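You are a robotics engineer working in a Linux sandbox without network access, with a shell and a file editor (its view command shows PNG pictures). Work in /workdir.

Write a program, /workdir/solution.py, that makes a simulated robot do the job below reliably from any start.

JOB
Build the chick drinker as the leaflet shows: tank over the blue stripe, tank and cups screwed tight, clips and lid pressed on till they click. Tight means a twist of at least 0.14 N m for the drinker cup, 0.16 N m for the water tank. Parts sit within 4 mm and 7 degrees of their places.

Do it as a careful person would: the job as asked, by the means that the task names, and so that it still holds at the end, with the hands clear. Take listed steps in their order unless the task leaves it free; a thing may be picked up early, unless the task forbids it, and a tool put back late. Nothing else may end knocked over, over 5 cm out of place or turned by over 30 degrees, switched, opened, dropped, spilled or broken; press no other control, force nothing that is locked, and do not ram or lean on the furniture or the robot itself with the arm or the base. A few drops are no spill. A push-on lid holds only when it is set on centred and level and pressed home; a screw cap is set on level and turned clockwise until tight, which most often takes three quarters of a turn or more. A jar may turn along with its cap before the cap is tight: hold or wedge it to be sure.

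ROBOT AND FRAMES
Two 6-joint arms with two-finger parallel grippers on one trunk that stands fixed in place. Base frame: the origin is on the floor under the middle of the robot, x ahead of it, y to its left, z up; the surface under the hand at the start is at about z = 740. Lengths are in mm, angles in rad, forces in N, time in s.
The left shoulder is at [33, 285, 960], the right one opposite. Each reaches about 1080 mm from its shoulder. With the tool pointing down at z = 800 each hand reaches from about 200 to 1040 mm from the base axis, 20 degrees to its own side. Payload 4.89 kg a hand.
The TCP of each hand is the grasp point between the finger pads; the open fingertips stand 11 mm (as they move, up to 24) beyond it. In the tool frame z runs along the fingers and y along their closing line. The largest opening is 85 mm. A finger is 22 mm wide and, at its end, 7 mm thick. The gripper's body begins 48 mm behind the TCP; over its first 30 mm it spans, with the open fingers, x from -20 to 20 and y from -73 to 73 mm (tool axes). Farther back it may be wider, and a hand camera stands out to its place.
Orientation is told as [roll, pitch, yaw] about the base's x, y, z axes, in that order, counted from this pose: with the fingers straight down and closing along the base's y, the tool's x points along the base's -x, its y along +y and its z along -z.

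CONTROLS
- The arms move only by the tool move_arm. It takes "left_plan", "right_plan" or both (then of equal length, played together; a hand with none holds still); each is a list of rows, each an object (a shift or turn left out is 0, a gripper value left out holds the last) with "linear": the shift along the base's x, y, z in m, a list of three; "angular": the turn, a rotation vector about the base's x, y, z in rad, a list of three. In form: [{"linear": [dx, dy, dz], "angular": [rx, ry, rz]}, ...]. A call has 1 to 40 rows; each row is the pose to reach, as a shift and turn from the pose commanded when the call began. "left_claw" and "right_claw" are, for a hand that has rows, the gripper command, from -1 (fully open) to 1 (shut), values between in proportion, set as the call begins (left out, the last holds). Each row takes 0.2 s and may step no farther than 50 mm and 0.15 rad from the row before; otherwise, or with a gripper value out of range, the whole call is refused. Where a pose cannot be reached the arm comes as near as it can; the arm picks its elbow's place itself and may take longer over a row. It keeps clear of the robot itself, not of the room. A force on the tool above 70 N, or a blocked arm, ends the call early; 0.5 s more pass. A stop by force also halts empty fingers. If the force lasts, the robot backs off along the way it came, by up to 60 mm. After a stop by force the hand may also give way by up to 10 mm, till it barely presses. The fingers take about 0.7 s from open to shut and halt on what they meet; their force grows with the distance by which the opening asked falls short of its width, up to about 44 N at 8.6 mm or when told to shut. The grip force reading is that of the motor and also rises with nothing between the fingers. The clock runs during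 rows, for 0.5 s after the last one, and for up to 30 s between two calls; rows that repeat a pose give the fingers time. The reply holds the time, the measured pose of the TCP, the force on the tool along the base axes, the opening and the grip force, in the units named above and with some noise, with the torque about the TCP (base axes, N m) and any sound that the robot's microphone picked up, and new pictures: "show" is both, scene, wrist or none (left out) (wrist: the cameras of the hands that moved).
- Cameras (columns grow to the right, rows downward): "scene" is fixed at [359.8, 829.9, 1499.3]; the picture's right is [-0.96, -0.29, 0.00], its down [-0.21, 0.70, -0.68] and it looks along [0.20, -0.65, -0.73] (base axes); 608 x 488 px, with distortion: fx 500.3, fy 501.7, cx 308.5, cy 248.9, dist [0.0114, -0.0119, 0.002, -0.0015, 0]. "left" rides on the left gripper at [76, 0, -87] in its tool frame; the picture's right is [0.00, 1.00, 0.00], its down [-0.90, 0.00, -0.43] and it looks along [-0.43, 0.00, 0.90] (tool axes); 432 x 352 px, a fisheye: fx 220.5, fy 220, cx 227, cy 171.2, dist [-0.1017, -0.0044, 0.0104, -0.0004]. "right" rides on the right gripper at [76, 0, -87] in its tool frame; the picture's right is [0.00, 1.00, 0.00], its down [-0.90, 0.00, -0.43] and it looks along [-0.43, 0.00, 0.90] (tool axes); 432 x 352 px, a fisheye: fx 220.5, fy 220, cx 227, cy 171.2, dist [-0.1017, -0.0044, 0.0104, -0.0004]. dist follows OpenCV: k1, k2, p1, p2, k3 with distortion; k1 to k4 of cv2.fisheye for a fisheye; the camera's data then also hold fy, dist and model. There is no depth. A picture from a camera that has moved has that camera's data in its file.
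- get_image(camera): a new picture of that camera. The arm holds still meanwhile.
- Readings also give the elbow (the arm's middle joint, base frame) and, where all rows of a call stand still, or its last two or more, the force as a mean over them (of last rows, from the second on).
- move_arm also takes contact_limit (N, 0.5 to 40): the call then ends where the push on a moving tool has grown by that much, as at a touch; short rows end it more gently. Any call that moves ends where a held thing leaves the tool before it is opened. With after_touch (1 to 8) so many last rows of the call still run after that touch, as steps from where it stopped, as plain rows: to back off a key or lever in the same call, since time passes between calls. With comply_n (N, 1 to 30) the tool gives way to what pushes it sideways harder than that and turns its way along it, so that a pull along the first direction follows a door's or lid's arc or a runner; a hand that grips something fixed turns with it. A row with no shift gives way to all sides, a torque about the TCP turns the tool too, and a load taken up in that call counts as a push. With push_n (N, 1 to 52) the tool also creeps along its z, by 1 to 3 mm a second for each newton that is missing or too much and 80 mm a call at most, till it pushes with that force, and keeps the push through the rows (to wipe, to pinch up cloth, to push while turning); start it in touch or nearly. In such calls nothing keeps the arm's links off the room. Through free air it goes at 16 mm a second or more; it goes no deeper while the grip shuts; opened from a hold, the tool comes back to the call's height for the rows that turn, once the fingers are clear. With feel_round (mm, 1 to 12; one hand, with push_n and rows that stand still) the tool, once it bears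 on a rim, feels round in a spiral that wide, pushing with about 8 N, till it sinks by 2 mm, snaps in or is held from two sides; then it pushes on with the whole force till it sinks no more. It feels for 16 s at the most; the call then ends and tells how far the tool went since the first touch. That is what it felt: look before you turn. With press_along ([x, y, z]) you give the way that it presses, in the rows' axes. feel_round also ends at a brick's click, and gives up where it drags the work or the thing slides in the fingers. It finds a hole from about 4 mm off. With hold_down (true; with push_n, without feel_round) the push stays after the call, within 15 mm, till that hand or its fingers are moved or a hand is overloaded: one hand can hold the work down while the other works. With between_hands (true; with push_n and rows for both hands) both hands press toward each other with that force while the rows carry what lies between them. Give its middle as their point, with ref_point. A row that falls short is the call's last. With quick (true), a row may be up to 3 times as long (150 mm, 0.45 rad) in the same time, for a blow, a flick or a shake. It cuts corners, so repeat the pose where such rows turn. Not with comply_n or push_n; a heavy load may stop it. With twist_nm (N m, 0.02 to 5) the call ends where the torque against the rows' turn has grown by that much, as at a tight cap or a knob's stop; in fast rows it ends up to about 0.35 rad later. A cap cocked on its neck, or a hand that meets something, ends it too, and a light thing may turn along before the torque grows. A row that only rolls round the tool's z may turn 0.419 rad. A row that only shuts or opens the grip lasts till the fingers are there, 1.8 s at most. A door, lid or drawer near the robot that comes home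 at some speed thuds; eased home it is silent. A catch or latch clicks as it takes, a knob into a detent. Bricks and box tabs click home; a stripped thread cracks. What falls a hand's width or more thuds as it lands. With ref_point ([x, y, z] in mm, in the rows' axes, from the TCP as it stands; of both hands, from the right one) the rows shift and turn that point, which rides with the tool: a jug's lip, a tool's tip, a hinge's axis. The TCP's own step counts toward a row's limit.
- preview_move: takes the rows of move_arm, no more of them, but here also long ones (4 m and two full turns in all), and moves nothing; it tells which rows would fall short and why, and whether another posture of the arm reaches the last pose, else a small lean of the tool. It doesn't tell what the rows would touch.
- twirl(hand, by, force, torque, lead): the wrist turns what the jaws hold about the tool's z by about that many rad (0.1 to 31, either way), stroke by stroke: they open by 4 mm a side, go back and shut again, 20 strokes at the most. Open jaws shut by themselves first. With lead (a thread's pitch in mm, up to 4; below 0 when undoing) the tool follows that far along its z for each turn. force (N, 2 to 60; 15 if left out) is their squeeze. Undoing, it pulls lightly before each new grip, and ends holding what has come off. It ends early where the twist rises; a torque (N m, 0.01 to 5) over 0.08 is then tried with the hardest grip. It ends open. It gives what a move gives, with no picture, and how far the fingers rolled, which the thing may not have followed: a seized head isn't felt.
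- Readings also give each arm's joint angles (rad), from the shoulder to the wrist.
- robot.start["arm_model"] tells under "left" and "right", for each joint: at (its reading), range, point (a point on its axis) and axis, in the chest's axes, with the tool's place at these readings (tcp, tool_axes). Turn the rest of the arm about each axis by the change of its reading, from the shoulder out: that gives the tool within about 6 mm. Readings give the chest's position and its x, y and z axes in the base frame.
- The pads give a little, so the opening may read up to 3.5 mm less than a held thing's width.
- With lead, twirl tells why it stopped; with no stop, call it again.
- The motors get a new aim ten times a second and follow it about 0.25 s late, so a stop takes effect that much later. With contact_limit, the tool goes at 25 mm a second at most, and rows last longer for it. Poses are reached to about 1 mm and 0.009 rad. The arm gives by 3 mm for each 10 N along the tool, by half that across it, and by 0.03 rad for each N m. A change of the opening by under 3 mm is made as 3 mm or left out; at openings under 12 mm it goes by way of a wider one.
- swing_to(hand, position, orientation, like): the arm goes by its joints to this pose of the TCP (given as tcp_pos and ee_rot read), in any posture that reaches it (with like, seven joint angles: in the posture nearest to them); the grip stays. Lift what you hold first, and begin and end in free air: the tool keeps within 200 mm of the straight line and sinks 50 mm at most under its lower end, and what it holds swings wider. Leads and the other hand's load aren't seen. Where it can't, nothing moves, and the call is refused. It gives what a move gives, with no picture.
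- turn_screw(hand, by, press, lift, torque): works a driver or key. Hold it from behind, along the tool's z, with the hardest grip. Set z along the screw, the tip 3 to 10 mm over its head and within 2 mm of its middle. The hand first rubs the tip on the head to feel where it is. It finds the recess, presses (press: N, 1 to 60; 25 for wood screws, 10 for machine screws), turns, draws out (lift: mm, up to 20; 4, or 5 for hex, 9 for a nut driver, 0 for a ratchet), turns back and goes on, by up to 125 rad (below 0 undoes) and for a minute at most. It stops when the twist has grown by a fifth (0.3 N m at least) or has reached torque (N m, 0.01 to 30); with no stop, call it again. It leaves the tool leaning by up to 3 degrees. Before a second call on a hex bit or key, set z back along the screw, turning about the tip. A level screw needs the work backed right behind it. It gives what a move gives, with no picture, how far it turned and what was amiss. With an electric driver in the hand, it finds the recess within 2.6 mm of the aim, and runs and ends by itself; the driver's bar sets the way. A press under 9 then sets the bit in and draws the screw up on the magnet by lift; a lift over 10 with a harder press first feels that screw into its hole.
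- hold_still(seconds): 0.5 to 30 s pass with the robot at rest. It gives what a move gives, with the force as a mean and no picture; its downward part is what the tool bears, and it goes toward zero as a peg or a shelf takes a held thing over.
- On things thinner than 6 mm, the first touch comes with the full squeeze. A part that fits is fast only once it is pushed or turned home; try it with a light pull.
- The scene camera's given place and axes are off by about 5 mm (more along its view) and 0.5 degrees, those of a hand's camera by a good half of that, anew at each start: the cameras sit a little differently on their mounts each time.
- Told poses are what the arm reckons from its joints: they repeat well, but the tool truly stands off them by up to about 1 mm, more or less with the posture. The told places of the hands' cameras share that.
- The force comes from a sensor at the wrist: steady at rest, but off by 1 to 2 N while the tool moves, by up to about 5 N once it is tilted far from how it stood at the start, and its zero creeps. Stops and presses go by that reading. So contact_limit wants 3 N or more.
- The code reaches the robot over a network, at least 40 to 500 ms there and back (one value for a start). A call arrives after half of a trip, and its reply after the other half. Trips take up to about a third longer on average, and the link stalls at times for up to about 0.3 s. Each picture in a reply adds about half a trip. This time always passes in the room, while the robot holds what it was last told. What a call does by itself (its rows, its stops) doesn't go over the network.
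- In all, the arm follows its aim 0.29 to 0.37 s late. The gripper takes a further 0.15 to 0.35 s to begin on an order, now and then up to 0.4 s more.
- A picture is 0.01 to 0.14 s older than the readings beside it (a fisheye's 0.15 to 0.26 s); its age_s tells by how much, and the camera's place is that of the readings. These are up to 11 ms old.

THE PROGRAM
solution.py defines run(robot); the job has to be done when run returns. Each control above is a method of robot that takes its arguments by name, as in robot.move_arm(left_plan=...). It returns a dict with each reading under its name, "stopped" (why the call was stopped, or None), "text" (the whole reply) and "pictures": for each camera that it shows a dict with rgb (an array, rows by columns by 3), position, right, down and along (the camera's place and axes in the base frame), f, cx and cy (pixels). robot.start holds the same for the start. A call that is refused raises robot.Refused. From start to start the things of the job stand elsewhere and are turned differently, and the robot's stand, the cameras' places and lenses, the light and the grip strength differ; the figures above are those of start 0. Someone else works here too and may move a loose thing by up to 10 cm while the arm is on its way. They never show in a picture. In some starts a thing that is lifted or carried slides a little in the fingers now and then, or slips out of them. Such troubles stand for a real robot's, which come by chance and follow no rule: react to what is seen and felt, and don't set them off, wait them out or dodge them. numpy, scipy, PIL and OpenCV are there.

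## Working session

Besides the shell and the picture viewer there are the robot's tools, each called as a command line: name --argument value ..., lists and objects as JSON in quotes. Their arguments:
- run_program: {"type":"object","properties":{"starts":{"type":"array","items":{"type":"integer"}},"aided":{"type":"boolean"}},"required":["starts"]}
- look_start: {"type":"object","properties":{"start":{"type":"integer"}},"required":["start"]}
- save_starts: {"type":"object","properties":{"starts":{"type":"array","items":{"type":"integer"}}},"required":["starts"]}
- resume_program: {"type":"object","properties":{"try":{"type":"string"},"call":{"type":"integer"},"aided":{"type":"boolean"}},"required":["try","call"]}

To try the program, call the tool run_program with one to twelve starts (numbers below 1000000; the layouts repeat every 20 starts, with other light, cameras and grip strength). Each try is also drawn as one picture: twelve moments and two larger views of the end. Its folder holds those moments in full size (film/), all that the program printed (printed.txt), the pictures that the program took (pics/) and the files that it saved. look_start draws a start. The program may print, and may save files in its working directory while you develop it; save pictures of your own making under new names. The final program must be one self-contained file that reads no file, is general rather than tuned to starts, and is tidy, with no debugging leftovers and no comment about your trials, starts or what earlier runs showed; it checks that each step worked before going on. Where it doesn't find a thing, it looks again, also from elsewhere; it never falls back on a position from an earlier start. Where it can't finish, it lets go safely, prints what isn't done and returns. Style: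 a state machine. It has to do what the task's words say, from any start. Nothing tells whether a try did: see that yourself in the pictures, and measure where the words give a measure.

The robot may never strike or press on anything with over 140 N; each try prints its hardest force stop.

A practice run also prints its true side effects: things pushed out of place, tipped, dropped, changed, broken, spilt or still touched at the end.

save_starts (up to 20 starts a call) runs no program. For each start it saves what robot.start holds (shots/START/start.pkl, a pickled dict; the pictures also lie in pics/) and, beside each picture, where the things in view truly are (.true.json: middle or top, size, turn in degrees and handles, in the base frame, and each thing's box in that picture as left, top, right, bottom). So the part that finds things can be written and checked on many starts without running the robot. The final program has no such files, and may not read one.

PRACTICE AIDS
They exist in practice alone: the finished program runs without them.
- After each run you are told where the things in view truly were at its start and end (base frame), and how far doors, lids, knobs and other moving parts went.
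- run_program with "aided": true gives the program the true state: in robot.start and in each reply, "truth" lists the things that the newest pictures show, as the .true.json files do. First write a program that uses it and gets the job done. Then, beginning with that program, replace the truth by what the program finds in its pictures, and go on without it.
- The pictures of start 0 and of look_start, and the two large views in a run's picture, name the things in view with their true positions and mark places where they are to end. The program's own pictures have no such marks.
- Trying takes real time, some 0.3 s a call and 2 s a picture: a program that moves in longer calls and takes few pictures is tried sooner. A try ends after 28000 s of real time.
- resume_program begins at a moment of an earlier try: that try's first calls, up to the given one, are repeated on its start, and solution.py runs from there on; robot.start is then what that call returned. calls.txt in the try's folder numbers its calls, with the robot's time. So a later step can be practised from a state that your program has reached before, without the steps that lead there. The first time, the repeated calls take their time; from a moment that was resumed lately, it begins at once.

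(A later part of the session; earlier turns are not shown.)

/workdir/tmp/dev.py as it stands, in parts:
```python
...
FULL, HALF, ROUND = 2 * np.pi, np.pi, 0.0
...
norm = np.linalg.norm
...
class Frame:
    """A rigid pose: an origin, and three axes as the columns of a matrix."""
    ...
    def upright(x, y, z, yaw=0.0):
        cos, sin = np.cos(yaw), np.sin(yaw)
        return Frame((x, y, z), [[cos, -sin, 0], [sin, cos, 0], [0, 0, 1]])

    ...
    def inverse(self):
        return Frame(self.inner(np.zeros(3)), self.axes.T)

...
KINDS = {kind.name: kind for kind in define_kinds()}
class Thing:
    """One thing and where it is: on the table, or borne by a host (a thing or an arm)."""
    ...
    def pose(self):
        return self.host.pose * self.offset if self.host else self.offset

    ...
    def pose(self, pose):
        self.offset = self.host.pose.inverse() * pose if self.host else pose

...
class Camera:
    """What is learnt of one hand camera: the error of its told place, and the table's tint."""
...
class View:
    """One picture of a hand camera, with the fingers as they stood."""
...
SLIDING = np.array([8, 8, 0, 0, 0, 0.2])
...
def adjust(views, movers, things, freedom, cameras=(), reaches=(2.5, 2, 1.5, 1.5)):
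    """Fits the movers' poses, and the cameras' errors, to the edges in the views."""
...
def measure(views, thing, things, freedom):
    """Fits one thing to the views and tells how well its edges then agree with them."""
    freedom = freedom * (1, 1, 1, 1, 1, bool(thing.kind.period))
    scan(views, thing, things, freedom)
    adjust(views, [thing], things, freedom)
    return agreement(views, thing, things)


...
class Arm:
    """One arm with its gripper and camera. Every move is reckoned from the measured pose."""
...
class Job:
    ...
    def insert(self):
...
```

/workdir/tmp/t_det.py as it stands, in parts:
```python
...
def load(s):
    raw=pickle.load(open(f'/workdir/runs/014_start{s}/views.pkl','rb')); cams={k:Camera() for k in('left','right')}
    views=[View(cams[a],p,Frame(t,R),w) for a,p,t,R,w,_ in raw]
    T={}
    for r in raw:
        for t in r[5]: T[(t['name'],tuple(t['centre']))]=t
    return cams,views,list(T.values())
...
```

View /workdir/runs/043_start127/film.png

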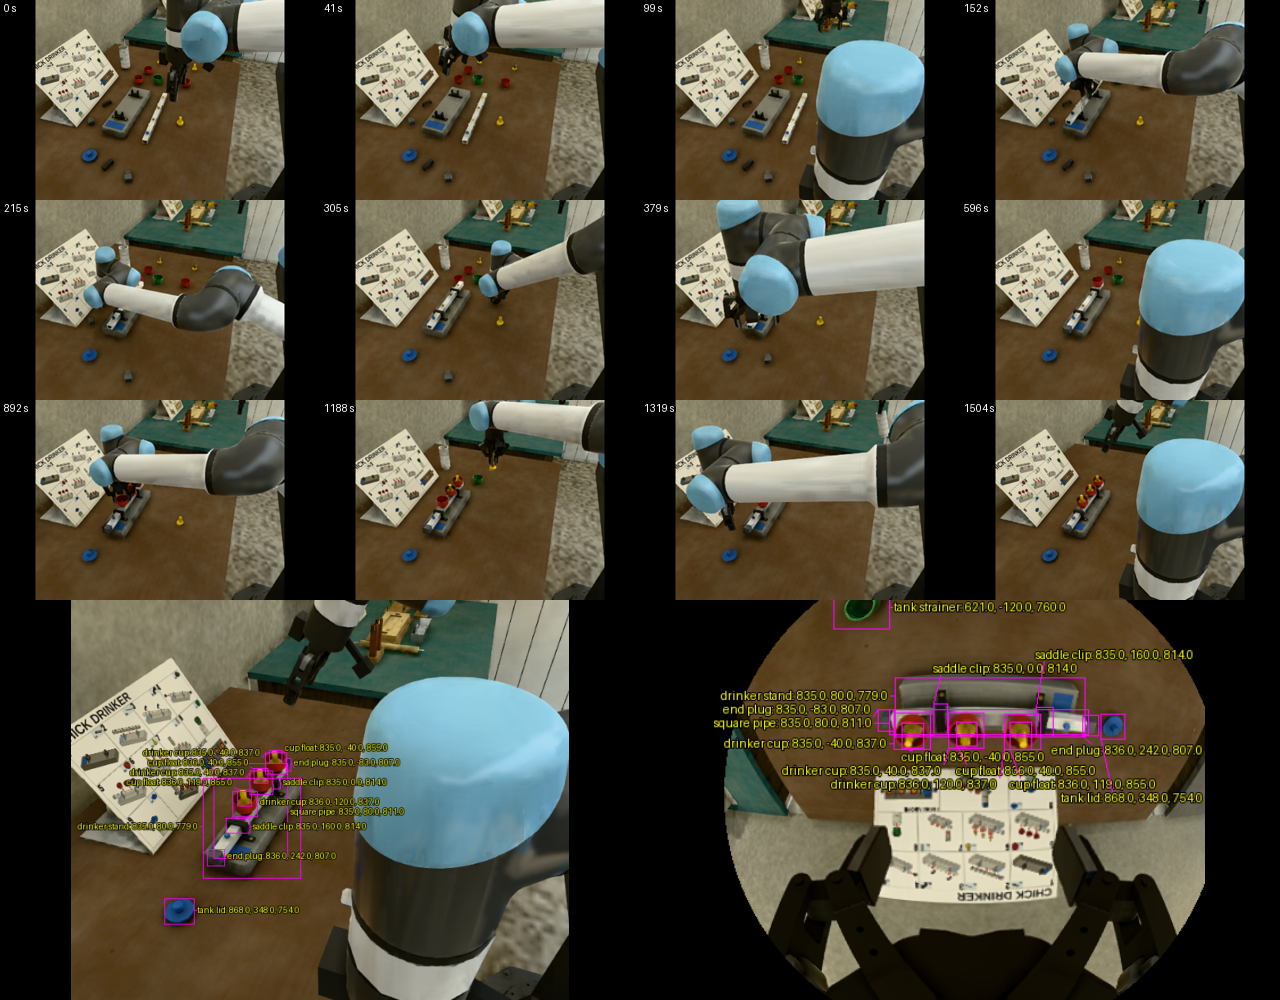

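```bash
cd /workdir && sed -n 1,330p src/b_vision.py
```

```text
# -------------------------------------------------------------------------------------- seeing

FIELD = 1.0  # the greatest angle from its axis at which a hand camera sees


def ramp(value, none, full):
    return np.clip((value - none) / (full - none), 0, 1).astype(np.float32)


def paint(image, pixels, value):
    """Fills the convex hull of the pixels."""
    cv2.fillConvexPoly(image, cv2.convexHull((16 * pixels).astype(np.int32)), value, shift=4)


class Camera:
    """What is learnt of one hand camera: the error of its told place, and the table's tint."""

    def __init__(self):
        self.error = Frame()
        self.tints = []


class View:
    """One picture of a hand camera, with the fingers as they stood."""

    def __init__(self, camera, picture, tool, width):
        self.camera, self.lens = camera, picture
        axes = np.array([picture[axis] for axis in ('right', 'down', 'along')]).T
        self.told = Frame(picture['position'], Rotation.from_matrix(axes).as_matrix())
        self.image = cv2.GaussianBlur(picture['rgb'].astype(np.float32), (0, 0), 0.6)
        red, green, blue = cv2.split(np.log(cv2.GaussianBlur(self.image, (0, 0), 0.5) + 4))
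        self.tint = cv2.merge([red - green, blue - green, green])
        balls = finger_balls(round(width))
        self.fingers = tool.outer(balls[:, :3]), balls[:, 3]
        self.colours = {}
        self.tool, self.width = tool, width  #DBG
        if tool.origin[2] > TABLE + 200:
            self.note_table_tint()

    @property
    def pose(self):
        return self.told * self.camera.error

    def bent(self, angle):
        """Where the fisheye shows a ray at this angle from its axis, in focal lengths."""
        return angle * np.polyval([*self.lens['dist'][::-1], 1], angle * angle)

    def project(self, points):
        """The pixels at which points appear, and whether they lie within the fisheye's field."""
        x, y, z = np.moveaxis(self.pose.inner(points), -1, 0)
        aside = np.hypot(x, y) + 1e-9
        angle = np.arctan2(aside, z)
        scale = self.bent(angle) / aside
        column = x * scale * self.lens['f'] + self.lens['cx']
        row = y * scale * self.lens['fy'] + self.lens['cy']
        rows, columns = self.image.shape[:2]
        within = (angle < FIELD) & (abs(column - columns / 2) < columns / 2 - 5)
        return np.stack([column, row], -1), within & (abs(row - rows / 2) < rows / 2 - 5)

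    @staticmethod
    def sample(image, pixels):
        """The image's values at a two-dimensional array of pixels."""
        return cv2.remap(image, pixels.astype(np.float32), None, cv2.INTER_LINEAR)

    def unmasked(self):
        """An image that is 1 where the room shows and 0 where the gripper does."""
        image = np.ones(self.image.shape[:2], np.float32)
        around = np.array(np.meshgrid(*[(-1, -0.5, 0, 0.5, 1)] * 3)).reshape(3, -1).T + 1e-6
        around /= norm(around, axis=1, keepdims=True)
        for middle, radius in zip(*self.fingers):
            paint(image, self.project(middle + (radius + 3) * around)[0], 0)
        return image * (self.rays()[..., 2] > np.cos(FIELD))

    def shows(self, points, things):
        """Which points lie in the picture, hidden neither by the fingers nor by the things."""
        eye = self.pose.origin
        shown = self.project(points)[1]
        middles, radii = self.fingers
        length = norm(points - eye, axis=1, keepdims=True)
        ahead = (points - eye) / length @ (middles - eye).T
        slack = (radii + 1) ** 2 - (((middles - eye) ** 2).sum(1) - ahead ** 2)
        shown &= ~((slack > 0) & (ahead - np.sqrt(abs(slack)) < length)).any(1)
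        for thing in things:
            if shown.any():
                shown[shown] = thing.depth(eye, points[shown]) > 1
        return shown

    def rays(self, crop=np.s_[:, :]):
        """The way that each pixel of a crop looks, in the camera's axes."""
        row, column = (index[crop] for index in np.indices(self.image.shape[:2]))
        x = (column - self.lens['cx']) / self.lens['f']
        y = (row - self.lens['cy']) / self.lens['fy']
        aside, angles = np.hypot(x, y) + 1e-9, np.linspace(0, 1.5, 150)
        angle = np.interp(aside, self.bent(angles), angles)
        return np.dstack([x / aside * np.sin(angle), y / aside * np.sin(angle), np.cos(angle)])

    def silhouette(self, thing, things):
        """Masks of the thing's visible pixels and of a rim round them, and the share that shows."""
        inside, rim = np.zeros((2, *self.image.shape[:2]), bool)
        pixels, within = self.project(thing.pose.outer(thing.kind.hull))
        if within.mean() < 0.3:
            return inside, rim, 0.0
        (left, top), (right, bottom) = np.maximum(pixels.min(0) - 14, 0), pixels.max(0) + 14
        crop = np.s_[int(top):int(bottom), int(left):int(right)]
        rays = self.rays(crop)
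        points, eye = self.pose.outer(1500 * rays.reshape(-1, 3)), self.pose.origin
        depth = thing.depth(eye, points).reshape(rays.shape[:2])
        shape = np.isfinite(depth)
        clear = self.unmasked[crop] > 0
        away = cv2.distanceTransform((~shape).astype(np.uint8), cv2.DIST_L2, 3)
        inside[crop], rim[crop] = shape & clear, (away > 1.2) & (away < 5) & clear
        for other in things:
            if other is not thing and other.kind.name != 'leaflet':
                other_depth = other.depth(eye, points).reshape(shape.shape)
                rim[crop] &= np.isinf(other_depth)
                inside[crop] &= depth < other_depth
        return inside, rim, inside.sum() / max(1, shape.sum())

    def note_table_tint(self):
        x, y = np.meshgrid(np.arange(450, 900, 10), np.arange(-350, 550, 10))
        pixels, within = self.project(np.dstack([x, y, np.full(x.shape, TABLE)]))
        within &= self.sample(self.unmasked, pixels) > 0.5
        if within.sum() > 500:
            self.camera.tints.append(np.median(self.sample(self.tint, pixels)[within], 0))

    def colour(self, name):
        """An image of how much each pixel has the named colour, judged against the table's."""
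        if name not in self.colours:
            red, blue, light = cv2.split(self.tint - np.median(self.camera.tints, 0))
            warmth = 1 + 1.26 * red - 1.7 * blue  # 0 for grey, 1 for the table's brown
            hue = 0.8 * red + 0.6 * blue  # above 0 towards red, below 0 towards green
            tan = ramp(abs(hue), 0.35, 0.2)
            plain = tan * ramp(abs(warmth + 0.1), 0.75, 0.45)
            black = tan * ramp(light, -0.05, -0.35) * ramp(warmth, 1.3, 0.8)
            gloom = ramp(light, -0.9, -1.5)  # darker than shadows on the table
            dull = np.maximum(gloom, tan * ramp(warmth, 0.75, 0.45) * ramp(light, 0.8, 0.5))
            table = tan * ramp(warmth, 0.35, 0.6) * ramp(light, 0.6, 0.35) * (1 - black)
            self.colours[name] = dict(
                table=table,
                black=black,
                red=ramp(hue, 0.2, 0.4),
                yellow=ramp(hue, -0.2, -0.4) * ramp(warmth, 1.2, 1.6) * ramp(light, 0, 0.3),
                green=ramp(hue, -0.25, -0.55) * ramp(warmth, 1.8, 1.3),
                blue=ramp(warmth, -0.6, -1.1),
                grey=plain * ramp(light, -0.9, -0.3) * ramp(light, 0.8, 0.5),
                dull=dull,
                dark=np.maximum(dull, black),
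                pale=plain * ramp(light, -0.8, -0.3),
                light=plain * ramp(light, 0.1, 0.4),
                paper=(1 - table) * ramp(light, 0.2, 0.7))[name].astype(np.float32)
        return self.colours[name]

    def evidence(self, colour, world, level):
        """An image of how far each pixel speaks for (1) or against (-1) a stray thing's colour.

        What lies beyond the table tells nothing, nor do known faces that have this colour. Other
        faces tell little if they reach over the level of the thing, since they may hide it.
        """
        faces, floors = np.zeros(self.image.shape[:2], np.uint8), [-1.0]
        eye, ways = self.pose.origin, self.rays() @ self.pose.axes.T
        points = eye + ways * (eye[2] - TABLE) / np.maximum(-ways[..., 2:], 1e-3)
        faces[world.table.flat_distance(points) > 0] = 255
        solids = [(thing.pose.outer(solid.hull)[:, 2].max(), thing, solid)
                  for thing in world.things for solid in thing.kind.solids]
        for top, thing, solid in sorted(solids, key=first):
            for points in (solid.hull, solid.hull[solid.hull[:, 2] == solid.high[2]]):
                pixels, within = self.project(thing.pose.outer(points))
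                if within.any():
                    paint(faces, pixels, 255 if thing.kind.name == 'leaflet' else len(floors))
                    floors.append(-0.2 if top > level else -1.0)
        image = self.colour(colour)
        alike = np.bincount(faces.flat, image.flat, 256) > 0.3 * np.bincount(faces.flat, None, 256)
        alike[0], alike[255] = False, True
        mute = cv2.dilate(alike[faces].astype(np.uint8), np.ones((5, 5))) > 0
        image = np.maximum(2 * image - 1, np.resize(floors, 256)[faces])
        return (image * self.unmasked * ~mute).astype(np.float32)


class TopView:
    """Pictures laid over each other as seen from above, within a window (x0, x1, y0, y1)."""
    CELL = 2.5

    def __init__(self, views, window):
        self.views = views
        self.x, self.y = np.meshgrid(np.arange(*window[:2], self.CELL),
                                     np.arange(*window[2:], self.CELL), indexing='ij')
        self.layers = {}

    def cells(self, z):
        return np.dstack([self.x, self.y, np.full(self.x.shape, TABLE + z)])

    def blend(self, images, z, prior):
        """One image a view, as a mean for each cell at height z; nearer views count more."""
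        points = self.cells(z).astype(np.float32)
        total, weights = 0.01 * prior, 0.01
        for view, image in zip(self.views, images):
            pixels, within = view.project(points)
            nearness = (400 / norm(points - view.pose.origin, axis=-1)) ** 4
            weight = within * view.sample(view.unmasked, pixels) * nearness
            total, weights = total + weight * view.sample(image, pixels), weights + weight
        return (total / weights).astype(np.float32)

    def layer(self, colour, z):
        """How much each cell at height z over the table has the colour."""
        if (colour, z) not in self.layers:
            images = [view.colour(colour) for view in self.views]
            self.layers[colour, z] = self.blend(images, z, 0.3)
        return self.layers[colour, z]

    def likeness(self, kind, yaw):
        """How well the kind's marks agree with the pictures at each cell, from 0 to 1."""
        score = 1.0
        for mark in kind.marks:
            size = max(norm(np.maximum(-solid.low, solid.high)[:2]) for solid in mark.solids)
            count = int((size + 16) / self.CELL)
            steps = np.arange(-count, count + 1) * self.CELL
            x, y = np.meshgrid(steps, steps, indexing='ij')
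            points = Frame.upright(0, 0, 0, yaw).inner(np.dstack([x, y, 0 * x]))
            distance = np.min([solid.flat_distance(points) for solid in mark.solids], 0)
            near, far = mark.band or (-np.inf, -1)
            kernel = np.clip(np.minimum(distance - near, far - distance) / self.CELL + 0.5, 0, 1)
            share = cv2.filter2D(self.layer(mark.colour, mark.z), -1, kernel / kernel.sum(),
                                 borderType=cv2.BORDER_REPLICATE)
            score = score * (1 - mark.weight + mark.weight * share)
        return score

    def find(self, kind):
        """The poses in which such a thing may stand, the likeliest first."""
        yaws = [0.0]
        if kind.name == 'leaflet':
            yaws = np.arange(-0.5, 0.5, 0.02)
        elif kind.period:
            yaws = np.arange(0, kind.period, max(0.06, 4 / kind.radius))
        best, best_yaw = np.zeros((2, *self.x.shape))
        for yaw in yaws:
            score = self.likeness(kind, yaw)
            best_yaw[score > best] = yaw
            best = np.maximum(best, score)
        while best.max() > 0.12:
            cell = np.unravel_index(best.argmax(), best.shape)
            yield Frame.upright(self.x[cell], self.y[cell], TABLE, best_yaw[cell])
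            best[np.hypot(self.x - self.x[cell], self.y - self.y[cell]) < kind.radius + 10] = 0


# How far a fit may shift (mm) and turn (rad) a thing, along and about its own axes.
SLIDING = np.array([8, 8, 0, 0, 0, 0.2])
SEATED = np.array([3, 3, 0, 0, 0, 0.01])
TUMBLED = np.array([2, 2, 2, 0.1, 0.1, 0.1])
HELD = np.array([0.25, 0.25, 1, 0, 0, 0])
MOUNTED_CAMERA = np.array([4, 4, 4, 0.01, 0.01, 0.01])


class Outline:
    """The edge points of a thing, and of all it bears, that a view should show."""

    def __init__(self, view, root, things):
        self.view, self.root = view, root
        points, tangents = [], []
        for thing in things:
            if thing.rests_on(root):
                pose = thing.pose
                foot_shows = thing.held or pose.tilt > 0.4
                for solid in thing.kind.solids:
                    places, ways = solid.edges(pose.inner(view.pose.origin))
                    clear = (places[:, 2] > solid.low[2]) | solid.foot | foot_shows
                    points.append(pose.outer(places[clear]))
                    tangents.append(ways[clear] @ pose.axes.T)
        points, tangents = np.vstack(points), np.vstack(tangents)
        pixels = view.project(points)[0]
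        along = view.project(points + tangents)[0] - pixels
        length = norm(along, axis=1)
        shown = view.shows(points, things) & (length > 0.25)
        self.points, self.pixels = points[shown], pixels[shown]
        self.along = along[shown] / length[shown, None]
        self.across = self.along[:, ::-1] * (-1, 1)
        flow = [view.project(self.points + 0.1 * axis)[0] - self.pixels for axis in np.eye(3)]
        self.flow = 10 * np.stack([(way * self.across).sum(1) for way in flow], 1)

    def __len__(self):
        return len(self.points)

    def lever(self, frame):
        """How many pixels across its edge each point moves for each twist of the frame."""
        moment = np.cross(self.points - frame.origin, self.flow)
        return np.hstack([self.flow @ frame.axes, moment @ frame.axes])

    def contrast(self, reach):
        """Offsets across the edges, in half pixels up to reach, and the contrast at each."""
        offsets = np.arange(-reach - 1, reach + 1.1, 0.5)
        line = self.pixels[:, None] + offsets[:, None] * self.across[:, None]
        profile = sum(self.view.sample(self.view.image, line + aside * self.along[:, None])
                      for aside in (-1, 0, 1)) / 3
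        return offsets[1:-1], norm(profile[:, 2:] - profile[:, :-2], axis=-1)

    def misses(self, reach):
        """How many pixels off each point the clearest edge lies; NaN where there is none."""
        offsets, contrast = self.contrast(reach)
        peak = contrast[:, 1:-1].argmax(1) + 1
        before, top, after = (contrast[np.arange(len(peak)), peak + step] for step in (-1, 0, 1))
        fine = 0.25 * (before - after) / np.minimum(before - 2 * top + after, -1e-6)
        return np.where((top >= before) & (top >= after) & (top > 5), offsets[peak] + fine, np.nan)

    def hits(self):
        """Which of the points have an edge close by."""
        return abs(self.misses(1.5)) < 0.9 if len(self) else np.zeros(0, bool)


def scan(views, thing, things, freedom):
    """Moves the thing to the best match of its edges, on a grid over the freest three twists."""
    outlines = [outline for view in views if len(outline := Outline(view, thing, things)) >= 12]
    if not outlines:
        return
    lever = np.vstack([outline.lever(thing.pose) for outline in outlines])
    contrast = np.vstack([outline.contrast(30)[1] for outline in outlines])
    sway = freedom * np.sqrt((lever ** 2).mean(0))
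    counts = np.minimum(sway, 10).round().astype(int) * (sway >= np.sort(sway)[-3])
    grids = [np.arange(-count, count + 1) * size / max(pixels, 1e-9)
             for count, size, pixels in zip(counts, freedom, sway)]
    twists = np.array(np.meshgrid(*grids)).reshape(6, -1).T
    index = np.clip(np.round((twists @ lever.T + 30.5) * 2), 0, contrast.shape[1] - 1).astype(int)
    score = np.sqrt(np.minimum(contrast, 40))[np.arange(len(lever)), index].mean(1)
    score -= 0.05 * ((twists / np.maximum(freedom, 1e-9)) ** 2).sum(1)
    thing.pose = thing.pose.nudged(twists[score.argmax()])


def adjust(views, movers, things, freedom, cameras=(), reaches=(2.5, 2, 1.5, 1.5)):
    """Fits the movers' poses, and the cameras' errors, to the edges in the views."""
```

```bash
cd /workdir && ls runs/042_start126/pics | head -8; ls runs/042_start126/pics | wc -l; cat runs/042_start126/pics/$(ls runs/042_start126/pics | grep json | sed -n 20p); cat tmp/t_plan.py | head -40
```

```text
000_left.json
000_left.png
000_right.json
000_right.png
000_scene.json
000_scene.png
007_right.json
007_right.png
186
{"position": [441.1, 465.8, 925.9], "right": [1.0, 0.0075, -0.0034], "down": [0.0082, -0.9033, 0.4289], "along": [0.0002, -0.4289, -0.9033], "f": 220.5, "cx": 227.0, "cy": 171.2, "fy": 220.0, "dist": [-0.1017, -0.0044, 0.0104, -0.0004], "model": "fisheye", "age_s": 0.214}# planner on the 20 true layouts, no robot
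import sys,os,time,pickle; os.chdir('/workdir'); sys.path.insert(0,'tmp'); from lay import L; os.chdir('tmp')
from dev import *
import dev; dev.log=lambda *a:0
class Rob:
    start=pickle.load(open('/workdir/shots/0/start.pkl','rb'))
class Top:
    def is_bare(s,x,y,r): return x-r>s.x0
def job(s):
    j=Job(Rob); W=j.world
    for t in L[s]:
        n=t['name'].split()[-1]
        if n in KINDS and n!='leaflet': W.things.append(Thing(KINDS[n],Frame.upright(*t['centre'][:2],740,np.radians(t['yaw']))))
    st=W.all('stand')[0].pose.origin; W.is_bare=lambda p,r: p[0]-r>st[0]-400
    LF={2:(988,16,-93),4:(1136,95,-91),7:(1114,32,-88),12:(1127,94,-91),15:(1071,-66,-83),18:(1132,160,-94),8:(1005,-70,-90),11:(993,201,-90)}
    x,y,a=LF.get(s,(st[0]+310,st[1]-60,-90)); W.things.append(Thing(KINDS['leaflet'],Frame.upright(x,y,740,np.radians(a+90))*Frame((-96.5,0,0))))
    j.seats=leaflet_steps(W.all('stand')[0])
    for a in j.arms: a.pose=j.parking(a)
    return j
if __name__=='__main__':
  for s in map(int,sys.argv[1:]) if len(sys.argv)>1 else range(20):
    j=job(s); P=j.planner; o=[]; t0=time.time(); zmax=0
    def go(arm,goal,w):
        global zmax
        for b in j.arms:
            if b is not arm: P.route(b,j.parking(b),60); b.pose=j.parking(b)
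        r=P.route(arm,goal,w); arm.pose=goal
    try:
      for seat in j.seats:
        j.seat=seat
        for k in range(6):
            pk=j.early_fetch() or j.choose_pick(seat) or j.clear_way()
            if not pk: raise Trouble('no pick '+seat.part)
            arm,th=pk.arm,pk.thing; hold=pk.hold; go(arm,pk.lookout,pk.grip.width+14); th.host,th.offset,arm.load=arm,pk.hold,th
            gap=P.clearance(arm,[pk.tool],pk.grip.width+14)
            o.append(arm.side[0].upper()+th.kind.name[:3]+('~' if pk.spot else '')+(f'{np.degrees(pk.tool.lean):.0f}' if pk.tool.lean>.01 else '')+(f'[{gap:.0f}]' if gap<12 else ''))
            if pk.spot:
                go(arm,(pk.spot*hold.inverse()).shifted(UP*60),pk.grip.width); th.host=None; th.offset=pk.spot; arm.load=None; continue
            l=P.landing(arm,th,hold,pk.grip.width,seat); go(arm,l.lookout,pk.grip.width)
            arm.load=None; th.attach(seat.bearer,seat.pose*l.turn); seat.thing=th; arm.pose=(th.pose*hold.inverse()).shifted(UP*68); break
```

```bash
cd /workdir && sed -n 330,670p src/b_vision.py
```

```text
    """Fits the movers' poses, and the cameras' errors, to the edges in the views."""
    unknowns = [*movers, *cameras]
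    spread = np.concatenate([freedom] * len(movers) + [MOUNTED_CAMERA] * len(cameras))
    spread[5:6 * len(movers):6] *= [bool(thing.kind.period) for thing in movers]
    moved = np.zeros(len(spread))
    for reach in reaches:
        rows, misses = [np.zeros((0, len(spread)))], [np.zeros(0)]
        for view in views:
            for index, thing in enumerate(movers):
                outline = Outline(view, thing, things)
                if len(outline) >= 12:
                    row = np.zeros((len(outline), len(unknowns), 6))
                    row[:, index] = outline.lever(thing.pose)
                    if cameras:
                        row[:, unknowns.index(view.camera)] = -outline.lever(view.pose)
                    rows.append(row.reshape(len(outline), -1) * spread)
                    misses.append(outline.misses(reach))
        rows, misses = np.vstack(rows), np.concatenate(misses)
        rows, misses = rows[np.isfinite(misses)], misses[np.isfinite(misses)]
        step = np.zeros(len(spread))
        for _ in range(5):
            weights = 1 / (1 + ((misses - rows @ step) / (reach / 3)) ** 2)
            step = np.linalg.solve(rows.T * weights @ rows + np.eye(len(step)),
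                                   rows.T @ (weights * misses) - moved)
        moved += step
        for unknown, twist in zip(unknowns, (step * spread).reshape(-1, 6)):
            if unknown in cameras:
                unknown.error = unknown.error.nudged(twist)
            else:
                unknown.pose = unknown.pose.nudged(twist)


def agreement(views, thing, things):
    """The share of the thing's edges that the views show in their places."""
    hits = np.concatenate([Outline(view, thing, things).hits() for view in views])
    return hits.mean() if len(hits) >= 12 else 0.0


def measure(views, thing, things, freedom):
    """Fits one thing to the views and tells how well its edges then agree with them."""
    freedom = freedom * (1, 1, 1, 1, 1, bool(thing.kind.period))
    scan(views, thing, things, freedom)
    adjust(views, [thing], things, freedom)
    return agreement(views, thing, things)


def presence(views, thing, things):
    """How clearly the thing's colour fills its silhouette and no more: at best 1."""
    scores, weights = [], []
    for view in views:
        inside, rim, share = view.silhouette(thing, things)
        if share > 0.3 and rim.any():
            colour = view.colour(thing.kind.colour)
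            scores.append(colour[inside].mean() - colour[rim].mean())
            weights.append(share / norm(thing.middle - view.pose.origin) ** 4)
    return np.average(scores, weights=weights) if scores else 0.0


def filling(view, thing, things, colour):
    """The share of the thing's visible silhouette that has this colour."""
    inside = view.silhouette(thing, things)[0]
    return view.colour(colour)[inside].mean() if inside.sum() > 20 else 0.0


def badges_match(views, thing, things, hidden=1.0):
    """Whether a badge of the thing has its colour in some view; hidden if none should show."""
    seen = []
    for colour, point in thing.kind.badges:
        point = thing.pose.outer(np.array([point], float))
        seen += [view.sample(view.colour(colour), view.project(point)[0][None]).item()
                 for view in views if view.shows(point, things).all()]
    return max(seen) > 0.3 if seen else hidden


def window_round(place, size):
    return place[0] - size, place[0] + size, place[1] - size, place[1] + size


class Stray:
    """A part that may lie anywhere and any way up, sought where its colour shows unexplained."""
    TOPPLES = [(0, tilt, 0) for tilt in range(0, 181, 30)]  # in degrees; all that round parts need
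    ROLLS = [(0, -90, 0), (90, 0, 0), (-90, 0, 0)]

    def __init__(self, kind, views, world):
        self.kind, self.views, self.world = kind, views, world
        self.images = self.evidence(TABLE)
        self.random = np.random.default_rng(0)
        self.aloft = False  # whether it may lie on something other than the table

    def evidence(self, level):
        return [view.evidence(self.kind.shaded, self.world, level) for view in self.views]

    def over_stand(self, points):
        stand = self.world.stand
        return stand.kind.bounds.flat_distance(stand.pose.inner(points)) < 30

    def places(self, window, lead):
        """The places where its middle may be, the likeliest and nearest to the lead first."""
        top, levels = TopView(self.views, window), np.arange(8, 260, 10)
        scores = np.array([cv2.GaussianBlur(top.blend(self.images, z, -1), (0, 0), 1.6)
                           for z in levels])
        cells = np.array([top.cells(z) for z in levels])
        scores *= (levels < self.kind.bounds.high[2])[:, None, None] | self.over_stand(cells[0])
        for thing in self.world.things:
            if scores.max() > 0:
                scores[scores > 0] *= thing.distance(cells[scores > 0]) > 0
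        blobs, found = ndimage.label(scores > 0.2)[0], []
        for label, box in enumerate(ndimage.find_objects(blobs), 1):
            blob = scores[box] * (blobs[box] == label)
            core = cells[box][blob > 0.8 * blob.max()]
            bulk = min(1, np.count_nonzero(blob) / 40)
            found.append((bulk * blob.max() - norm(core.mean(0) - lead) / 900, core.mean(0)))
        log('      places', ' '.join('%.2f %s' % (v, p.round()) for v, p in sorted(found, key=first, reverse=True)[:4]))  #DBG
        return [place for _, place in sorted(found, key=first, reverse=True)]

    def overlaps(self, poses):
        """For each pose, the evidence within the part's silhouettes and their area."""
        points = np.array([pose.outer(self.kind.hull) for pose in poses])
        ends = np.cumsum([len(solid.hull) for solid in self.kind.solids])[:-1]
        results = np.zeros((len(poses), 2))
        for view, image in zip(self.views, self.images):
            pixels = view.project(points)[0]
            corner = np.clip(pixels.min((0, 1)), 0, np.subtract(image.shape[::-1], 2)).astype(int)
            right, bottom = np.maximum(pixels.max((0, 1)).astype(int), corner) + 2
            crop = image[corner[1]:bottom, corner[0]:right]
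            for result, hull in zip(results, pixels - corner):
                mask = np.zeros(crop.shape, np.uint8)
                for solid in np.split(hull, ends):
                    paint(mask, solid, 1)
                covered = crop[mask > 0]
                result += covered.sum(), np.count_nonzero(covered)
        return results

    def posed(self, middle, axes):
        """The pose with this middle and these axes, resting on the table unless it is aloft."""
        pose = Frame(middle, axes) * Frame(-self.kind.middle)
        lift = TABLE - pose.outer(self.kind.hull)[:, 2].min()
        return pose if self.aloft and lift < 0 else pose.shifted(UP * lift)

    def climb(self, pose):
        """The best pose nearby, by random steps that get shorter."""
        reach = self.kind.bounds.high - self.kind.middle
        levers = norm(reach * (1 - np.eye(3)), axis=1)
        sizes = np.array([3 + reach / 6, np.minimum(0.3, 12 / levers)])
        for scale in np.geomspace(1, 0.1, 18):
            steps = self.random.normal(0, scale * sizes, (24, 2, 3))
            steps *= self.random.random(steps.shape) < 0.5
            poses = [self.posed(pose.outer(self.kind.middle + shift), pose.axes @ turned(turn))
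                     for shift, turn in (0 * sizes, *steps)]
            overlap, pose = self.best(poses)
        return overlap, pose

    def best(self, poses):
        return max(zip(self.overlaps(poses)[:, 0], poses), key=first)

    def fit(self, place):
        """A score as that of World.rate, and the part as it lies near this place."""
        found, self.images, self.aloft = [], self.evidence(place[2] - 8), self.over_stand(place)
        postures = turned(np.radians(self.TOPPLES + self.ROLLS * bool(self.kind.period)))
        for _ in range(3):
            starts = [self.best([self.posed(place, turned(UP * yaw) @ posture) for yaw in yaws])
                      for posture in postures
                      for yaws in np.arange(0, FULL, FULL / 48).reshape(4, -1)]
            found += [self.climb(pose) for _, pose in sorted(starts, key=first)[-20:]]
            place = max(found, key=first)[1].outer(self.kind.middle)
        parts = [self.refined(pose) for _, pose in sorted(found, key=first)[-30:]]
        for yaws in np.arange(0, FULL, FULL / 96).reshape(12 if self.kind.period else 1, -1):
            _, standing = self.best([Frame.upright(*place[:2], TABLE, yaw) for yaw in yaws])
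            parts.append(Thing(self.kind, standing))
            measure(self.views, parts[-1], [parts[-1], *self.world.things], SLIDING)
        if self.kind.period:  # it has much the same outline when rolled over or turned end for end
            pose, body = self.likeliest(parts)[1].pose, self.kind.solids[0]
            parts += [self.refined(pose * Frame.upright(0, 0, 0, turn) * roll) for turn in (0, HALF)
                      for roll in quarter_rolls((body.low + body.high) / 2)]
        return self.likeliest(parts)

    def refined(self, pose):
        """The part at the pose nearby that agrees best with the edges in the views."""
        part = Thing(self.kind, pose)
        adjust(self.views, [part], [part, *self.world.things], TUMBLED, reaches=(4, 3, 2, 1.5, 1.5))
        return part

    def likeliest(self, parts):
        merits = np.array([self.merit(part) for part in parts])
        evidence, area = self.overlaps([part.pose for part in parts]).T
        best = np.argmax(merits + 1.5 * evidence / area.mean().clip(1))
        return merits[best] + evidence[best] / max(area[best], 300), parts[best]

    def merit(self, part):
        """How well the part's edges agree; less if it hovers or is sunk, more if it is upright."""
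        things, points = [part, *self.world.things], part.pose.outer(self.kind.hull)
        height = points[:, 2].min() - TABLE
        gap = min([height] + [thing.distance(points).min() for thing in self.world.things])
        badges = badges_match(self.views, part, things, 0.3 if self.kind.badges else 1)
        return (agreement(self.views, part, things) * (0.7 + 0.3 * badges)
                - max(0, -height - 2.5, gap - 6) / 20 + 0.1 * (part.pose.tilt < 0.1))


class World:
    """The things as far as they are known."""
    AREA = (180, 1320, -640, 940)  # where the table may be
    CONVINCING = 1.05  # the least sum of agreeing edges and colour, each a share up to 1

    def __init__(self):
        self.things = []
        self.table = None  # its top, without a narrow border
        self.bare = None  # the places of a grid over it, and whether they showed bare table
        self.leads = []  # places near which a missing thing may be

    def all(self, name):
        return [thing for thing in self.things if thing.kind.name == name]

    def loose(self, name=None):
        """The parts that still stand on the table."""
        return [thing for thing in self.things
                if thing.kind.grips and not thing.host and name in (None, thing.kind.name)]

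    def missing(self):
        return [kind for kind in KINDS.values() if len(self.all(kind.name)) < kind.count]

    @property
    def stand(self):
        return self.all('stand')[0]

    @property
    def window(self):
        return tuple(np.c_[self.table.low, self.table.high][:2].flat)

    def find_table(self, views):
        top = TopView(views, self.AREA)
        bare = ndimage.binary_opening(top.layer('table', 0) > 0.6, np.ones((15, 15)))
        if not bare.any():
            raise Trouble('the table was not seen')
        patches = ndimage.label(bare)[0]
        table = patches == np.bincount(patches[bare]).argmax()
        x, y = (np.percentile(grid[table], (1.5, 98.5)) for grid in (top.x, top.y))
        self.table, self.bare = Box(x, y, (TABLE - 1, TABLE)), (top.x, top.y, top.layer('table', 0))

    def is_bare(self, place, radius):
        """Whether bare table was seen in a circle, well away from its edge."""
        x, y, bare = self.bare
        return (self.table.flat_distance(place) < -80
                and bare[np.hypot(x - place[0], y - place[1]) < radius].mean() > 0.85)

    def is_vacant(self, place, but=None):
        others = [thing for thing in self.things if not thing.rests_on(but)]
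        return all(thing.distance(place[None] + 12 * UP)[0] > 6 for thing in others)

    def rate(self, views, thing, pose):
        """Fits the thing to the views from about this pose; gives a score and the fitted pose."""
        views = sorted(views, key=lambda view: norm(view.pose.origin - pose.origin))
        views = [view for view in views if view.project(pose.origin)[1]][:4]
        things = [thing, *(other for other in self.things if other is not thing)]
        before, results = thing.pose, [(0.0, pose)]
        for turn in (0, HALF) if thing.kind.period == FULL else (0,):
            thing.pose = pose * Frame.upright(0, 0, 0, turn)
            if views:
                score = measure(views, thing, things, SLIDING) + presence(views, thing, things)
                results.append((score * badges_match(views, thing, things), thing.pose))
                log('      rate', thing, '%.2f %.2f' % (score, results[-1][0]))  #DBG
        thing.pose = before
        return max(results, key=first)

    def discover(self, views):
        """Adds those of the missing things that the views show standing on the table."""
        top = TopView(views, self.window)
        for kind in self.missing():
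            wanted = kind.count - len(self.all(kind.name))
            poses = (pose for pose in top.find(kind) if self.is_vacant(pose.origin))
            if kind.name == 'leaflet':
                self.things += [Thing(kind, pose) for pose in itertools.islice(poses, 1)]
                continue
            rated = [self.rate(views, Thing(kind, pose), pose)
                     for pose in itertools.islice(poses, wanted + 3)]
            for score, pose in sorted(rated, key=first, reverse=True)[:wanted]:
                if score > self.CONVINCING and self.is_vacant(pose.origin):
                    self.things.append(Thing(kind, pose))

    def identify(self, views, kind, lead):
        """Adds and gives a missing part that the views show near the lead, however it lies."""
        stray = Stray(kind, views, self)
        for place in stray.places(window_round(lead, 45 + kind.radius), lead)[:2]:
            score, part = stray.fit(place)
            part.straighten()
            log('  identified %.2f' % score, part, part.middle)  #DBG
            if score > 0.65 * self.CONVINCING:
                self.things.append(part)
                return part
        return None

    def locate(self, views, thing):
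        """Measures a loose thing anew, also if it was moved; tells whether it was seen."""
        if not thing.stands:
            return any(filling(view, thing, self.things, thing.kind.shaded) > 0.3 for view in views)
        rated = [self.rate(views, thing, thing.pose)]
        if rated[0][0] < self.CONVINCING + 0.3:
            top = TopView(views, window_round(thing.pose.origin, 150 + thing.kind.radius))
            poses = (pose for pose in top.find(thing.kind) if self.is_vacant(pose.origin, thing))
            rated += [self.rate(views, thing, pose) for pose in itertools.islice(poses, 3)]
        score, pose = max(rated, key=first)
        if score > self.CONVINCING:
            thing.pose = pose
        return score > self.CONVINCING

    def review(self, view):
        """Follows or forgets the loose parts in whose place the view shows bare table."""
        for thing in self.loose():
            if norm(thing.middle - view.pose.origin) < 450:
                inside, _, share = view.silhouette(thing, self.things)
                if share > 0.7 and view.colour('table')[inside].mean() > 0.65:
                    log('   gone', thing)  #DBG
                    if not self.locate([view], thing):
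                        self.forget(thing)

    def follow_slide(self, view, thing, most):
        """Lowers a held thing to where the view shows it; tells whether it has slid at all."""
        start, found = thing.pose, []
        for slide in np.arange(0, max(most, 1), 2):
            thing.pose = start.shifted(-UP * slide)
            adjust([view], [thing], self.things, HELD, reaches=(2, 1.5))
            score = (agreement([view], thing, self.things) + 0.07 * (slide == 0)
                     + 0.3 * presence([view], thing, self.things))
            found.append((score, start.origin[2] - thing.pose.origin[2]))
        slide = max(found)[1]
        log('  held %.2f slide %.1f (%.2f)' % (*max(found), found[0][0]))  #DBG
        thing.pose = start.shifted(-UP * slide * (slide > 2))
        return slide > 2

    def confirm(self, view, thing):
        """Whether the view shows a built-in part in its place, by edges and telling colour."""
        place, colour = thing.pose, thing.kind.colour
        score = measure([view], thing, self.things, SEATED)
        telling = colour != thing.host.kind.colour
        score += filling(view, thing, self.things, colour) if telling else 0.5
        log('  confirm %.2f' % score, 'colour %.2f' % filling(view, thing, self.things, thing.kind.colour), place.inner(thing.pose.origin))  #DBG
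        thing.pose = place
        return score > self.CONVINCING

    def forget(self, thing):
        self.things.remove(thing)
        self.leads.append(thing.middle)
```

```bash
cd /workdir && cat > tmp/when.py <<'E'
# follow the stand's pose through the pictures of an unaided try
import sys,glob,json; sys.path.insert(0,'/workdir/tmp')
from dev import *
import dev; dev.log=lambda *a:0
from PIL import Image
run=sys.argv[1]; x,y=map(float,sys.argv[2:4])
cams={'left':Camera(),'right':Camera()}
CA=np.array([[0,1,0],[-.9026,0,-.4305],[-.4305,0,.9026]]).T
views=[]
for f in sorted(glob.glob(f'/workdir/runs/{run}/pics/*.json')):
    n,side=f.split('/')[-1][:-5].split('_')
    if side=='scene' or n=='000': continue
    d=json.load(open(f)); d['rgb']=np.array(Image.open(f[:-4]+'png').convert('RGB'))
    cam=Frame(d['position'],np.array([d[k] for k in('right','down','along')]).T)
    tool=cam*Frame(Arm.CAMERA,CA).inverse()
    views.append((int(n),side,View(cams[side],d,tool,50),tool))
st=Thing(KINDS['stand'],Frame.upright(x,y,740,-HALF/2))
cal=[v for n,s,v,t in views if n<45]
for k in range(3): adjust(cal,[st],[st],SLIDING*1e-3,list(cams.values()),(6,4,3,2,1.5))
for n,side,v,tool in views:
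    if n<45: continue
    st.pose=Frame.upright(x,y,740,-HALF/2)
    near=norm((tool.origin-st.pose.origin)[:2])<200
    s=measure([v],st,[st],SLIDING*(1,1,1,1,1,.2)) if near else 0
    print(n,side[0],tool.origin.round(),*(['%.2f'%s,(st.pose.origin-(x,y,740)).round(1)[:2],'%.1f'%(np.degrees(st.pose.yaw)+90)] if s>.3 else []))
E
python tmp/when.py 042_start126 685 280
```

```text
49 r [ 613. -222.  843.]
52 r [ 633. -220.  843.]
54 r [ 613. -223.  843.]
61 l [441. 390. 839.]
72 l [685. 242. 888.] 0.36 [-0.4  1. ] -0.1
79 l [685. 281. 847.] 0.41 [-1.4  0.7] -0.8
85 l [685. 281. 894.] 0.62 [-0.2  0.9] -0.0
89 l [770. 297. 834.] 0.50 [-0.7  1.7] -0.1
99 l [ 818.  269. 1030.] 0.55 [-0.8  2.4] -0.0
102 l [ 723.  268. 1029.] 0.72 [0. 1.] 0.0
104 l [ 769.  352. 1030.] 0.75 [-1.8  0.3] -0.2
108 l [879. 307. 974.] 0.40 [-1.8  3.4] 0.0
111 l [784. 306. 854.] 0.48 [-0.4  1.3] 0.0
115 l [804. 231. 813.] 0.31 [-2.7  0.4] 1.4
119 l [830. 278. 835.] 0.62 [-0.5  1.3] 0.1
128 l [685. 401. 892.] 0.61 [0.3 1.3] 0.2
148 l [567. 547. 834.]
157 l [685. 241. 891.] 0.58 [0.  1.9] -0.1
164 l [684. 202. 844.] 0.39 [0.6 1.5] -0.6
181 l [487. 449. 830.]
191 l [684.  62. 888.]
198 l [685. 106. 825.]
206 l [685.  62. 888.]
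216 l [680. 156. 884.]
220 l [698. 489. 833.]
229 l [710. 574. 828.]
235 l [700. 570. 836.]
244 l [685. 437. 885.]
254 l [685. 456. 891.] 0.47 [-2.8  2.4] -1.0
257 l [797. 218. 849.] 0.48 [-4.1  4.3] -1.4
266 l [ 846.  241. 1031.] 0.50 [-5.4  3.7] -0.9
269 l [ 752.  249. 1029.] 0.65 [-3.9  2.4] -1.2
271 l [ 791.  162. 1030.] 0.42 [-3.3  3.9] -0.9
274 l [814. 190. 834.]
277 l [735. 243. 873.] 0.46 [-3.3  3.1] -1.2
280 l [819. 286. 834.] 0.47 [-4.4  2.9] -1.3
286 r [719. -75. 849.]
296 r [691. 203. 920.] 0.48 [-1.2  2.8] -0.9
308 r [679.  28. 887.]
322 l [686. 454. 886.] 0.34 [-4.1  2.3] -1.5
333 l [ 613. -223.  848.]
342 l [671. 205. 920.] 0.36 [-4.2  8.2] -1.5
354 l [676.  31. 886.]
367 l [685. 455. 885.]
377 l [783. 281. 838.] 0.30 [-4.1  3.9] -1.7
387 l [500. 323. 838.] 0.49 [-0.8  3.3] 0.2
394 l [ 544.  362. 1030.] 0.55 [-5.1  3.6] -1.2
396 l [ 450.  352. 1030.]
398 l [ 505.  275. 1030.] 0.60 [-3.6  4.3] -1.7
401 l [503. 277. 835.] 0.36 [-6.9  4.4] 1.1
403 l [449. 354. 835.]
406 l [542. 364. 834.] 0.47 [-3.3  2.9] -1.3
409 l [499. 331. 848.] 0.47 [-4.   2.8] -1.6
417 l [671. 286. 920.] 0.39 [-4.2  3.2] -1.4
431 l [674.  28. 886.]
443 l [684. 456. 886.]
456 r [536. 162. 858.] 0.62 [-3.4  4.2] -0.6
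461 l [538. 160. 858.] 0.51 [-1.5  2.5] -3.3
471 l [700. 129. 946.] 0.65 [-4.9  3.4] -1.2
480 l [678. 163. 953.] 0.37 [-4.7  9.6] -1.6
483 l [533. -84. 858.]
491 l [700. 208. 947.] 0.42 [-4.2  3.1] -1.5
502 l [680. 243. 952.] 0.50 [-5.7  2.6] -2.2
505 l [ 726. -192.  858.]
514 l [681. 283. 946.] 0.50 [-4.7  3.2] -1.5
523 l [682. 324. 952.] 0.49 [-5.   3.3] -1.8
526 l [606.  80. 940.]
536 l [ 718.  385. 1011.] 0.46 [-4.5  2.4] -1.6
549 l [675.  31. 885.]
561 l [684. 461. 887.]
574 l [710.  35. 853.]
582 l [ 719.  386. 1042.] 0.41 [-4.5  6.9] -1.6
591 l [ 684.  404. 1049.] 0.47 [-5.   1.8] -1.9
594 l [853. 438. 847.]
602 l [ 724.  393. 1068.] 0.44 [-3.8  1.5] -1.6
619 l [676.  30. 886.]
631 l [685. 461. 887.] 0.30 [-3.9  2.8] -1.5
```

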